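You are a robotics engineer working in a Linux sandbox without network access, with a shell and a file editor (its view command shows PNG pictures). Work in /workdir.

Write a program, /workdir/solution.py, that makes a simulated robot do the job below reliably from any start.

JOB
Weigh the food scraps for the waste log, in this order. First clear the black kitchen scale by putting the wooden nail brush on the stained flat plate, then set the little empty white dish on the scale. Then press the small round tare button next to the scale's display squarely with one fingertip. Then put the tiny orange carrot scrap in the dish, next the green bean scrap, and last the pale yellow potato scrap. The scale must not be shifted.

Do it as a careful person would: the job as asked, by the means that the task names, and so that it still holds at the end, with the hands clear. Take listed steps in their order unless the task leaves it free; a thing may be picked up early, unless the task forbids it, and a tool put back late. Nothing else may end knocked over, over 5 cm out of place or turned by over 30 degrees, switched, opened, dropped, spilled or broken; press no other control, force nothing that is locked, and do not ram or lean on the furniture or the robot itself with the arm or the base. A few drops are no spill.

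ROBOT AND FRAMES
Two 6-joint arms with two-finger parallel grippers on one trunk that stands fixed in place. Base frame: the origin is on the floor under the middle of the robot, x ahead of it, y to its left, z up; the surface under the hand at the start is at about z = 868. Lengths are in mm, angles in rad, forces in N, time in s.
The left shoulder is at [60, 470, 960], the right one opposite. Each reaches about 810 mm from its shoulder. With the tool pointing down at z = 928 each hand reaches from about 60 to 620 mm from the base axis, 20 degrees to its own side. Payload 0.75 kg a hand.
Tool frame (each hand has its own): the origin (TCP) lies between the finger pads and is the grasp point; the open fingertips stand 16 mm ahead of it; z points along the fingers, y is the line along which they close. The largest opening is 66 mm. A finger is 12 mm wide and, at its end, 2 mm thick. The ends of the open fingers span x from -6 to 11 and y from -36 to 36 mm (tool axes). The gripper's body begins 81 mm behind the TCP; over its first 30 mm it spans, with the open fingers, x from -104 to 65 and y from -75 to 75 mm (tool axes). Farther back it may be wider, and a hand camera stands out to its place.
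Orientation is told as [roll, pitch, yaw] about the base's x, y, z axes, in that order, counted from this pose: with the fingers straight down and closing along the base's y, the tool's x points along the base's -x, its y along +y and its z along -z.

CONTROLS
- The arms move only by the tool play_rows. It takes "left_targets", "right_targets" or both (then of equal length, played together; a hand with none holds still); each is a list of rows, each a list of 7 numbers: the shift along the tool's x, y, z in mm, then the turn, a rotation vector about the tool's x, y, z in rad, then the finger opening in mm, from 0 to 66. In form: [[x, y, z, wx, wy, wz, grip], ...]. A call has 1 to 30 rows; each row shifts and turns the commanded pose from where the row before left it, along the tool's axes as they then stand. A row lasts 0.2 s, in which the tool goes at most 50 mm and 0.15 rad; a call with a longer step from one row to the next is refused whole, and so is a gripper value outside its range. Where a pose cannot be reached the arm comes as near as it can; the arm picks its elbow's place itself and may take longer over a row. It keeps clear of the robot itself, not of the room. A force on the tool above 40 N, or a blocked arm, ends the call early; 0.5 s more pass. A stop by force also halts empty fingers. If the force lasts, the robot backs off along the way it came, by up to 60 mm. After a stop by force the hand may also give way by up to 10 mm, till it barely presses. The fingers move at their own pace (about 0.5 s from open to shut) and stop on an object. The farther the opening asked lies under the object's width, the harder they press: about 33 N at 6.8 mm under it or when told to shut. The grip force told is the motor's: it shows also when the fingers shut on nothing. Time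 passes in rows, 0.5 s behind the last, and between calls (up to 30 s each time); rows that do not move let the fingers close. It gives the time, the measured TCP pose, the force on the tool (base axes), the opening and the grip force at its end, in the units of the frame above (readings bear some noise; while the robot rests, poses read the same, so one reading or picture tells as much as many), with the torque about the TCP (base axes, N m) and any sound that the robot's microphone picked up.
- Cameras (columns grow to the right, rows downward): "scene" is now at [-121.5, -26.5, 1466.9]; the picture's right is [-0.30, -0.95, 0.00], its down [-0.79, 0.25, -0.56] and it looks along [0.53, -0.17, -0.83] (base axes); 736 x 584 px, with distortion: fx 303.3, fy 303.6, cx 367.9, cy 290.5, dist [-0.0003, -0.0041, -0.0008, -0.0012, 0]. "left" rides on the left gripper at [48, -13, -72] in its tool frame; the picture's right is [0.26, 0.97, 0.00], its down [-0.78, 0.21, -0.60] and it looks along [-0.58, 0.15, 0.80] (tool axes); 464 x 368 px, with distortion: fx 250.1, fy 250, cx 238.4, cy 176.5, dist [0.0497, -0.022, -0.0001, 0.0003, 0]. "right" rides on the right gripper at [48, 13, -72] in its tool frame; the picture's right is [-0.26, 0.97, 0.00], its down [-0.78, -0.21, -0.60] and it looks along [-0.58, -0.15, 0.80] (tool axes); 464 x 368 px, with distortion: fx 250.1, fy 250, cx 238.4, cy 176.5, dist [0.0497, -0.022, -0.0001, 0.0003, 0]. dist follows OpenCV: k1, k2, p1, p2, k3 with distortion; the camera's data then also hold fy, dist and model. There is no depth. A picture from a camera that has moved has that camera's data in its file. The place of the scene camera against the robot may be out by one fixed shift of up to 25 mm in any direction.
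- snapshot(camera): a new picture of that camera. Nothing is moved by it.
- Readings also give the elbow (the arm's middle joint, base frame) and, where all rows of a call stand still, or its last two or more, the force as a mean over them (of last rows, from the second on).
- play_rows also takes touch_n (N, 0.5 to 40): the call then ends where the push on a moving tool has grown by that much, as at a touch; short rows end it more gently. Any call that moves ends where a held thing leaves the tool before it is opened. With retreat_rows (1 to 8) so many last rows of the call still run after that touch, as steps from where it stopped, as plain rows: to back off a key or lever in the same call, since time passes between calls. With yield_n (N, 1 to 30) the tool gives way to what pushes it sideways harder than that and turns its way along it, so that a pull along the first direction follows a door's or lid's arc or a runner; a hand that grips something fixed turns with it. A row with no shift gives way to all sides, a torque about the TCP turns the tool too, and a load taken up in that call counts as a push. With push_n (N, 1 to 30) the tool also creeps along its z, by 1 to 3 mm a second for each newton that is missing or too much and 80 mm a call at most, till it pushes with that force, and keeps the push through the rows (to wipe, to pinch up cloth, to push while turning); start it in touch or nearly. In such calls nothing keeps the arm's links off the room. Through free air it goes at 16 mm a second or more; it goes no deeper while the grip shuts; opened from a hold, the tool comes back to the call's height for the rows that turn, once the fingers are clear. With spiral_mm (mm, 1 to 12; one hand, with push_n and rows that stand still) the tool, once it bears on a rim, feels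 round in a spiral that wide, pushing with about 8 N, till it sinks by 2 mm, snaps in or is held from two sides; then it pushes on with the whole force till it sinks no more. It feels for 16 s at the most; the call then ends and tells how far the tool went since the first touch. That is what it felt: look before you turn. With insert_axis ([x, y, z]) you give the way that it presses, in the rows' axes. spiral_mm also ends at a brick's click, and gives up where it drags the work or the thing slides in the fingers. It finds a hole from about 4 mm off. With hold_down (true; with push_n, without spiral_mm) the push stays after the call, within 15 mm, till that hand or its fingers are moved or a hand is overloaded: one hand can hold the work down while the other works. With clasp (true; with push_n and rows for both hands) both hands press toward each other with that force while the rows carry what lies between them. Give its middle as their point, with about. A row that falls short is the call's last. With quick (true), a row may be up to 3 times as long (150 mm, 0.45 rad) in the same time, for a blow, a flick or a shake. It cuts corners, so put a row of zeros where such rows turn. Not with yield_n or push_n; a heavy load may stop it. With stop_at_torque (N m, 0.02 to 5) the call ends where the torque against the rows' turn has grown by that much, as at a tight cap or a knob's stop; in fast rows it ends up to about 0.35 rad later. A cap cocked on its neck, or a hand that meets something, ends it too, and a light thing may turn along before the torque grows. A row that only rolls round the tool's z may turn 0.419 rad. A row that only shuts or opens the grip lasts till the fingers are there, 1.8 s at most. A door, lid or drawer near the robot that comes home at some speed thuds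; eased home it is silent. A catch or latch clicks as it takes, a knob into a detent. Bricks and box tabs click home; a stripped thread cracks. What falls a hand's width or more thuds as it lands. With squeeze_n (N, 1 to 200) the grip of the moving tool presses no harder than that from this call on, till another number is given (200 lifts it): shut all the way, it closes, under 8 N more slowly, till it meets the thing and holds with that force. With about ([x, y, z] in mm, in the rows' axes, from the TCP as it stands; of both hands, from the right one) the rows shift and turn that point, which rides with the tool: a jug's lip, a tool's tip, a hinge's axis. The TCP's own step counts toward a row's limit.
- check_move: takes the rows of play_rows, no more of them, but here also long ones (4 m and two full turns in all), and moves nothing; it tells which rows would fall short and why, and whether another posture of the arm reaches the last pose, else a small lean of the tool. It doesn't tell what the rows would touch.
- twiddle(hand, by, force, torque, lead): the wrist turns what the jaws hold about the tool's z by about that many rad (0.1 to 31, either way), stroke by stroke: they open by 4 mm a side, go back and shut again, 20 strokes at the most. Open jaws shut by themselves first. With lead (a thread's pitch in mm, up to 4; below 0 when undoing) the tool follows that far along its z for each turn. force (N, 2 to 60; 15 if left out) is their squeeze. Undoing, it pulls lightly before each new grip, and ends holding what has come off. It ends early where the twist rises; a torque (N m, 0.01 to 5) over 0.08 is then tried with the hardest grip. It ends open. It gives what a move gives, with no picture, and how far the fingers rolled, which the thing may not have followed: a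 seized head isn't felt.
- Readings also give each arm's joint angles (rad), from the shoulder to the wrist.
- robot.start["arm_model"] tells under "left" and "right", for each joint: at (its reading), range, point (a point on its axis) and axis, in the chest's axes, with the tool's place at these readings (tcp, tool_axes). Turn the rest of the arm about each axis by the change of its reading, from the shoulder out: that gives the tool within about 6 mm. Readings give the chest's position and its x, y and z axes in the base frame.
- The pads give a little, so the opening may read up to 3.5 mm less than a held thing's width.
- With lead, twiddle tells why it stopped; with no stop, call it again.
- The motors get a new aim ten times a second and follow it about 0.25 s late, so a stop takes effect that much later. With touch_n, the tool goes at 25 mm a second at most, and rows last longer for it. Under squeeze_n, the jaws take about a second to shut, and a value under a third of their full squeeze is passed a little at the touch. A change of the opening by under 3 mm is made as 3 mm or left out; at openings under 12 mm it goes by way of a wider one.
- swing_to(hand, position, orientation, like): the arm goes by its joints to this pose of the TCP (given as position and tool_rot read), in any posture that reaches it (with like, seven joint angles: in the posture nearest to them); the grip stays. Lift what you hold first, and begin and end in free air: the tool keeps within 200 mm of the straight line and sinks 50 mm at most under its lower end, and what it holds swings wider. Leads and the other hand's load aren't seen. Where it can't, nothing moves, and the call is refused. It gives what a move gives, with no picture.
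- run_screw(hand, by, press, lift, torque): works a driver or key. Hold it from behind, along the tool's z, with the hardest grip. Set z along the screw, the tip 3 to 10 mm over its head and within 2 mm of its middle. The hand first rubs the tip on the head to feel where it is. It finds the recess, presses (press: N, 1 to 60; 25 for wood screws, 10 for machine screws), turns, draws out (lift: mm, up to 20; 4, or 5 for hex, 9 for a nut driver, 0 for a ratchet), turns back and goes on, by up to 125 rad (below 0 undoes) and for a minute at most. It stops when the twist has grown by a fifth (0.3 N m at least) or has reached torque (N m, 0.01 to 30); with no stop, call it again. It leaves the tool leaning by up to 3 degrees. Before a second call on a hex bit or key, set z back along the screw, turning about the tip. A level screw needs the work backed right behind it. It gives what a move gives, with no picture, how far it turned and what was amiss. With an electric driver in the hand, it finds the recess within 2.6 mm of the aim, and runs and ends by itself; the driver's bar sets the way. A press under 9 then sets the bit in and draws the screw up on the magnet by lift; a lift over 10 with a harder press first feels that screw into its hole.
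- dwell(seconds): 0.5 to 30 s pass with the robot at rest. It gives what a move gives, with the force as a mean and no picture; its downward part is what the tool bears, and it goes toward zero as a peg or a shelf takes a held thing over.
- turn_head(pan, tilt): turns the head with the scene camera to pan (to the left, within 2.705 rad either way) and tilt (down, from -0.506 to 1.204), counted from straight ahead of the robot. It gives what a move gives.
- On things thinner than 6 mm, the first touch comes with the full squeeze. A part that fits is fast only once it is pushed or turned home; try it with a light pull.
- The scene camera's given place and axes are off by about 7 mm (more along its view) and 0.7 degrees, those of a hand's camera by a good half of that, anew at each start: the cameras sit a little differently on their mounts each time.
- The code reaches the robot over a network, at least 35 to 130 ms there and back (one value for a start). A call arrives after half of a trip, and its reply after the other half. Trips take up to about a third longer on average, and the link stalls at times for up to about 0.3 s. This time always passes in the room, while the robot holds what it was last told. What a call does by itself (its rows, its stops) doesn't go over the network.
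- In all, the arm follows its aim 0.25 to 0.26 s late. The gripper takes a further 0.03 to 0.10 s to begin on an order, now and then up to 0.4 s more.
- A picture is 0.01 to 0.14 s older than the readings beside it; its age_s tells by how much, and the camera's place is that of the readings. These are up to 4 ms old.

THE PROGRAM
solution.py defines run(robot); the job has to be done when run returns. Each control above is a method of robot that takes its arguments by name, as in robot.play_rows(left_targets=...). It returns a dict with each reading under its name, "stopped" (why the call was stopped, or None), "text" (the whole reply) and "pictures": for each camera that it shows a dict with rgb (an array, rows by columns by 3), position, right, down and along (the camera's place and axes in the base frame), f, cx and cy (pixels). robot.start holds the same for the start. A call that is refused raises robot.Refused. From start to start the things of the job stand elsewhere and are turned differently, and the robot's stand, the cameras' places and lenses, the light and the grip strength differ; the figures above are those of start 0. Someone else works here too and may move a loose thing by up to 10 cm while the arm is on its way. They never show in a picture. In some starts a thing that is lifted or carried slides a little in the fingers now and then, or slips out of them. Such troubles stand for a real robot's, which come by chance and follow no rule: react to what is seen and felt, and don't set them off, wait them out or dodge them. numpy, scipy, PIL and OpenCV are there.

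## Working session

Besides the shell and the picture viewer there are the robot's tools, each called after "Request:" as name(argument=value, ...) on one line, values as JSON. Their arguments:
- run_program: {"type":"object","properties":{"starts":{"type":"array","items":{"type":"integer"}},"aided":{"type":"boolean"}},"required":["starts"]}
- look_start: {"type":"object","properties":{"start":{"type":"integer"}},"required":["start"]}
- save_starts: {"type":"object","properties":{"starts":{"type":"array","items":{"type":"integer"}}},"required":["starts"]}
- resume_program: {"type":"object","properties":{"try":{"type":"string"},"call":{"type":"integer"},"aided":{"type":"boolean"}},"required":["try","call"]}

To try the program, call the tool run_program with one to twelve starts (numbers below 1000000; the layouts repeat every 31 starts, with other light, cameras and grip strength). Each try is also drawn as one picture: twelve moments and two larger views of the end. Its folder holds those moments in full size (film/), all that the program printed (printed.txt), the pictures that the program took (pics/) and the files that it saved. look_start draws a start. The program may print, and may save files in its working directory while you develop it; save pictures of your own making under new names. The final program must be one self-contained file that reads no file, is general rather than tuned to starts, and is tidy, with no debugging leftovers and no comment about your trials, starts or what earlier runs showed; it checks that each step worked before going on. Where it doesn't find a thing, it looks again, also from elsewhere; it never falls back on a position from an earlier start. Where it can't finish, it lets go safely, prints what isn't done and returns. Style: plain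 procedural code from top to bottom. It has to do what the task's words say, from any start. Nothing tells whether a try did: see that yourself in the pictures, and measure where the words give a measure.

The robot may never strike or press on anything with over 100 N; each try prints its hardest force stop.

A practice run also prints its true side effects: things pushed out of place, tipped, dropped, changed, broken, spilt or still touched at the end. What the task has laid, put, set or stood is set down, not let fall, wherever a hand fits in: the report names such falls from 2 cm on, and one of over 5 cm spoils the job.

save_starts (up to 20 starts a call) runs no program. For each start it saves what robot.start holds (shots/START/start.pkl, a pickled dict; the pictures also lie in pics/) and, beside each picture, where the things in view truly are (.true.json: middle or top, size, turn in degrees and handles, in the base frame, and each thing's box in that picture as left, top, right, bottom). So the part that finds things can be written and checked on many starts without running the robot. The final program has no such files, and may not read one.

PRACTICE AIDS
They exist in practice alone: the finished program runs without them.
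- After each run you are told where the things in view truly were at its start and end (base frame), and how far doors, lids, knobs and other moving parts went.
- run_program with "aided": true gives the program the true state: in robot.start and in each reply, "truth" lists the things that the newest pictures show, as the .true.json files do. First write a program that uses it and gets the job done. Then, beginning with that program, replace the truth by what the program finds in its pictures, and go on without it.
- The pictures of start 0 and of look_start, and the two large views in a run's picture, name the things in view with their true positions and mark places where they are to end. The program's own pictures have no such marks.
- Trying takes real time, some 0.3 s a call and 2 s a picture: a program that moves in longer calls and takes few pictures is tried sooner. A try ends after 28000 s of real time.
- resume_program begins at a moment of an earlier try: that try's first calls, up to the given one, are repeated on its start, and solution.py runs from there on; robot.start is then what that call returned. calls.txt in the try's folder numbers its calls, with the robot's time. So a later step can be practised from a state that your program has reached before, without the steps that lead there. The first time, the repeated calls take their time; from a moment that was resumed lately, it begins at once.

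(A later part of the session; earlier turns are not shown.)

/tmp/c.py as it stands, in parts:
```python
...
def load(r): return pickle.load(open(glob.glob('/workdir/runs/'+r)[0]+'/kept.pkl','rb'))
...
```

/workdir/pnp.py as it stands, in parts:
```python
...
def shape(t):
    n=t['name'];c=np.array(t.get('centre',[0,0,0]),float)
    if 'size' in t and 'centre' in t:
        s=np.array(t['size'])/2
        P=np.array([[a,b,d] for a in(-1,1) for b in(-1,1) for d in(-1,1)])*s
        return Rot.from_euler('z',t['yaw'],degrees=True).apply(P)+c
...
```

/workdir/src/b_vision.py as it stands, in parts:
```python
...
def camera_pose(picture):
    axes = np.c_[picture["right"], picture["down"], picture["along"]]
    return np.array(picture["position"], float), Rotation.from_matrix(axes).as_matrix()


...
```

```bash
cd /workdir && cat > sheet.py <<'EOF'
import sys,glob,json,re,numpy as np,cv2
def sheet(run,centre,cols=9,size=140):
    times={int(l.split()[0]):l.split()[1] for l in open(run+'/calls.txt') if l[0].isdigit()}
    tiles=[]
    for f in sorted(glob.glob(run+'/pics/*_scene.png'))[2:]:
        c=json.load(open(f[:-4]+'.json'));im=cv2.imread(f)
        R=np.c_[c['right'],c['down'],c['along']]
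        g=np.stack(np.meshgrid(np.linspace(330,-330,size*2),np.linspace(340,-180,int(size*2*520/660))),-1)
        P=np.dstack([centre[0]+g[...,1],centre[1]-80+g[...,0],np.full(g.shape[:2],880.)])
        L=(P-c['position'])@R
        px=(L[...,:2]/L[...,2:]*c['f']+[c['cx'],c['cy']]).astype(np.float32)
        t=cv2.remap(im,px,None,cv2.INTER_CUBIC)
        n=f.split('/')[-1][:3]
        cv2.putText(t,n,(3,14),0,0.5,(0,255,255),1)
        tiles.append(t)
    while len(tiles)%cols: tiles.append(tiles[0]*0)
    return np.vstack([np.hstack(tiles[i:i+cols]) for i in range(0,len(tiles),cols)])
run=sys.argv[1]
cv2.imwrite('v/a.png',sheet(run,(float(sys.argv[2]),float(sys.argv[3])),cols=6,size=150))
EOF
python3 sheet.py runs/030_start102 350 65; ls runs/030_start102/pics/*_scene.png | wc -l
```

```text
26
```

View /workdir/v/a.png

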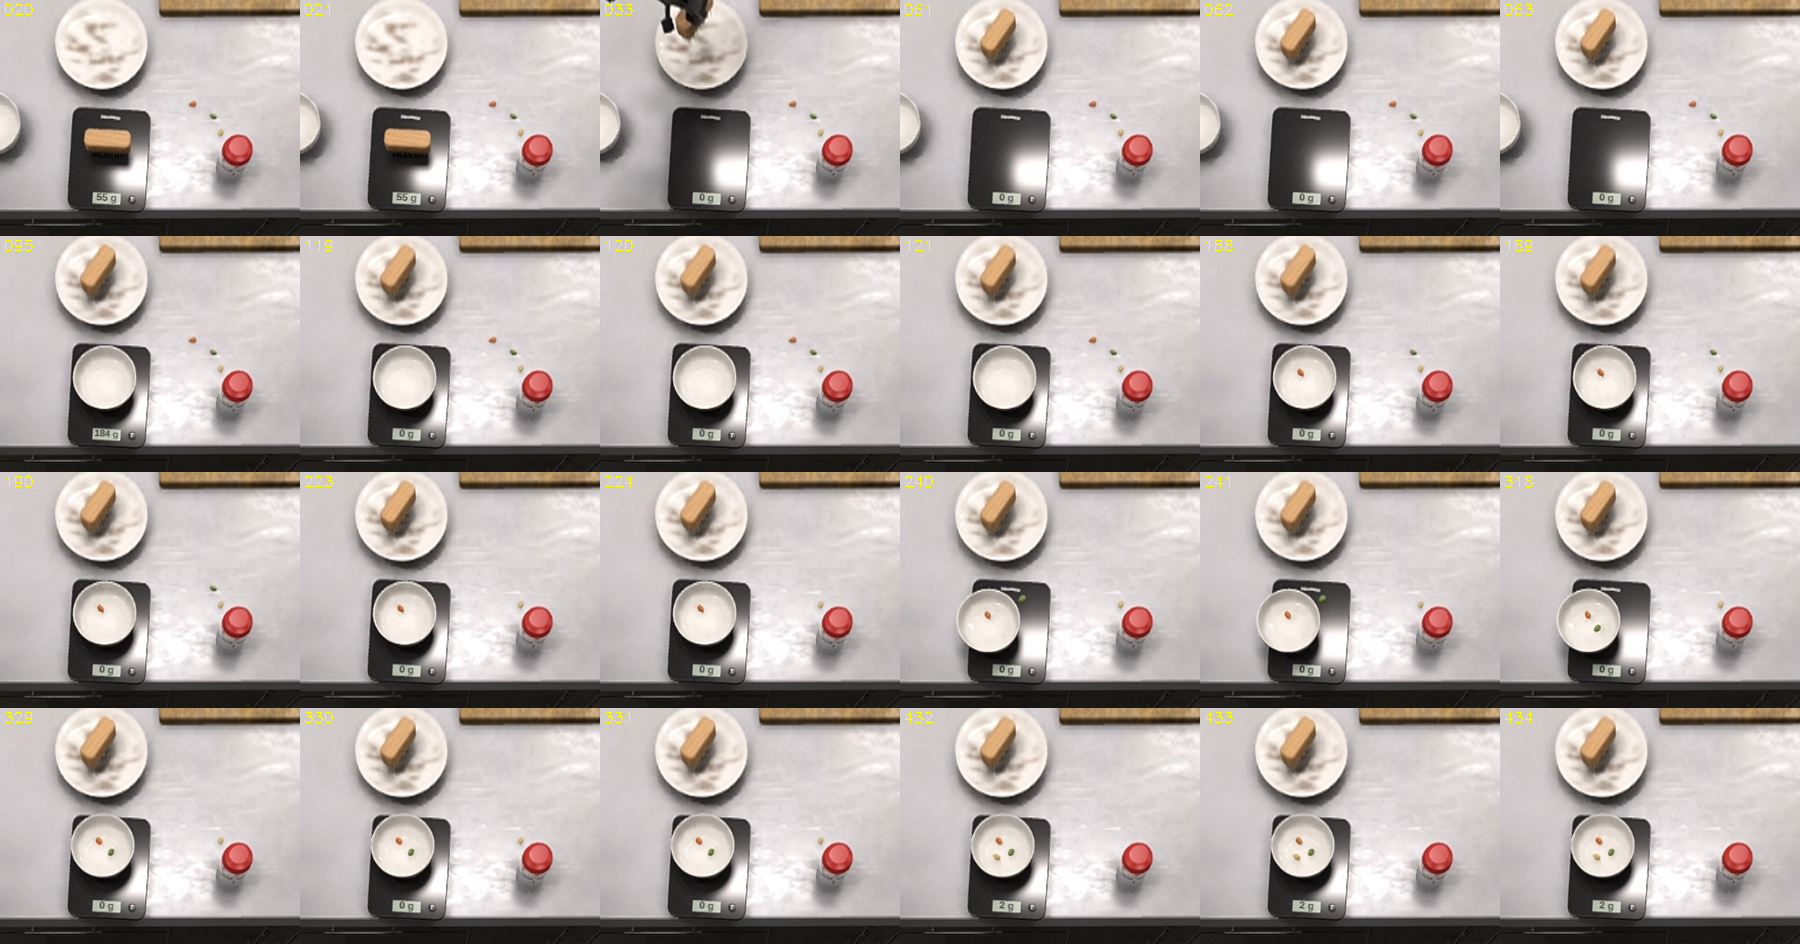

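```bash
cd /workdir && for r in runs/030_start*; do echo $r $(ls $r/pics/*_scene.png | wc -l) $(ls $r/pics/*_scene.png | sed 's/.*\/\([0-9]*\)_scene.png/\1/' | tr '\n' ' '); done; cat > sheet2.py <<'EOF'
import sys,glob,json,numpy as np,cv2
def tiles_of(run,centre,size=125):
    tiles=[];last=-9
    for f in sorted(glob.glob(run+'/pics/*_scene.png'))[2:]:
        n=int(f.split('/')[-1][:3])
        if n-last==1: last=n; continue
        last=n
        c=json.load(open(f[:-4]+'.json'));im=cv2.imread(f)
        R=np.c_[c['right'],c['down'],c['along']]
        g=np.stack(np.meshgrid(np.linspace(330,-330,size*2),np.linspace(360,-160,int(size*2*520/660))),-1)
        P=np.dstack([centre[0]+g[...,1],centre[1]-60+g[...,0],np.full(g.shape[:2],880.)])
        L=(P-c['position'])@R
        px=(L[...,:2]/L[...,2:]*c['f']+[c['cx'],c['cy']]).astype(np.float32)
        t=cv2.remap(im,px,None,cv2.INTER_CUBIC)
        cv2.putText(t,run[-3:]+':'+str(n),(3,14),0,0.5,(0,0,255),1)
        tiles.append(t)
    return tiles
T=[];cols=7
for a in sys.argv[1:]:
    r,x,y=a.split(',')
    t=tiles_of('runs/'+r,(float(x),float(y)))
    while len(t)%cols: t.append(t[0]*0)
    T+=t
cv2.imwrite('v/a.png',np.vstack([np.hstack(T[i:i+cols]) for i in range(0,len(T),cols)]))
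EOF
python3 sheet2.py 030_start101,348,48 030_start103,330,22 030_start105,380,52
```

```text
runs/030_start100 23 000 005 019 020 031 032 044 060 061 062 096 129 130 131 180 181 182 233 234 235 283 284 285
runs/030_start101 24 000 005 020 021 033 050 051 052 097 127 128 129 180 181 182 194 195 305 306 307 367 379 380 381
runs/030_start102 26 000 005 020 021 033 061 062 063 095 119 120 121 188 189 190 223 224 240 241 318 329 330 331 432 433 434
runs/030_start103 23 000 005 020 021 033 052 053 054 097 125 126 127 196 197 198 282 283 284 298 299 371 372 373
runs/030_start104 23 000 006 021 022 034 052 053 054 087 117 118 119 132 133 183 184 185 232 233 234 280 281 282
runs/030_start105 25 000 005 020 021 033 055 056 057 098 142 143 144 175 176 205 206 260 261 262 313 314 315 362 363 364
runs/030_start106 23 000 005 020 021 033 051 052 053 094 124 125 126 186 187 188 250 251 252 286 287 336 337 338
runs/030_start107 23 000 005 020 021 033 049 050 051 084 114 115 116 181 182 183 237 238 239 321 322 389 390 391
runs/030_start108 21 000 005 020 021 033 051 052 053 101 132 133 134 185 186 187 246 247 248 296 297 298
runs/030_start109 21 000 005 020 021 033 054 055 056 094 124 125 126 176 177 178 223 224 225 287 288 289
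runs/030_start110 21 000 005 020 021 033 052 053 054 097 127 128 129 178 179 180 230 231 232 282 283 284
runs/030_start111 21 000 005 020 021 033 054 055 056 100 130 131 132 185 186 187 234 235 236 286 287 288
```

View /workdir/v/a.png

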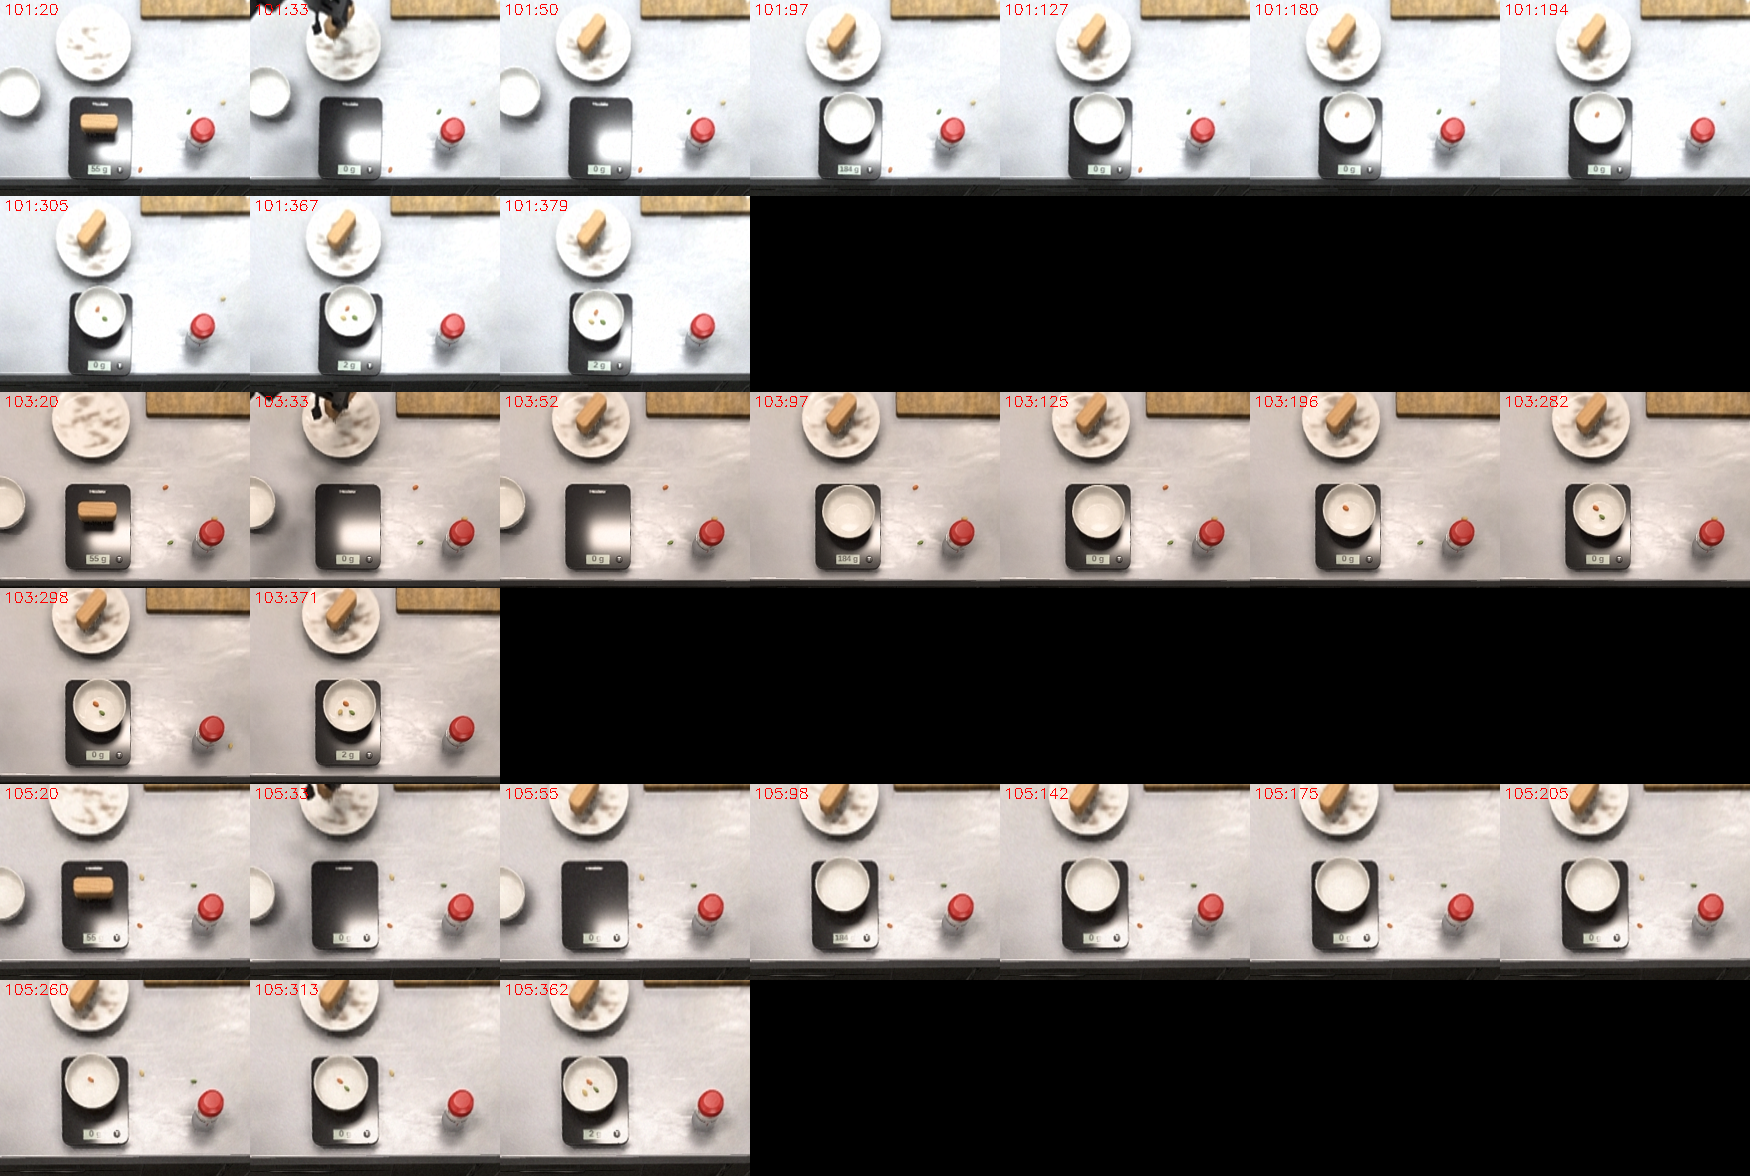

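```bash
cd /workdir && python3 sheet2.py 030_start100,380,-181 030_start104,280,0 030_start106,308,35 030_start107,319,55 && python3 - <<'EOF'
import cv2,numpy as np
im=cv2.imread('v/a.png');h=196
t=[im[i*h:(i+1)*h,j*250:(j+1)*250] for i in range(im.shape[0]//h) for j in range(7)]
t=[x for x in t if x.mean()>5]
while len(t)%7:t.append(t[0]*0)
cv2.imwrite('v/a.png',np.vstack([np.hstack(t[i:i+7]) for i in range(0,len(t),7)]))
EOF
```

```text
(no output)
```

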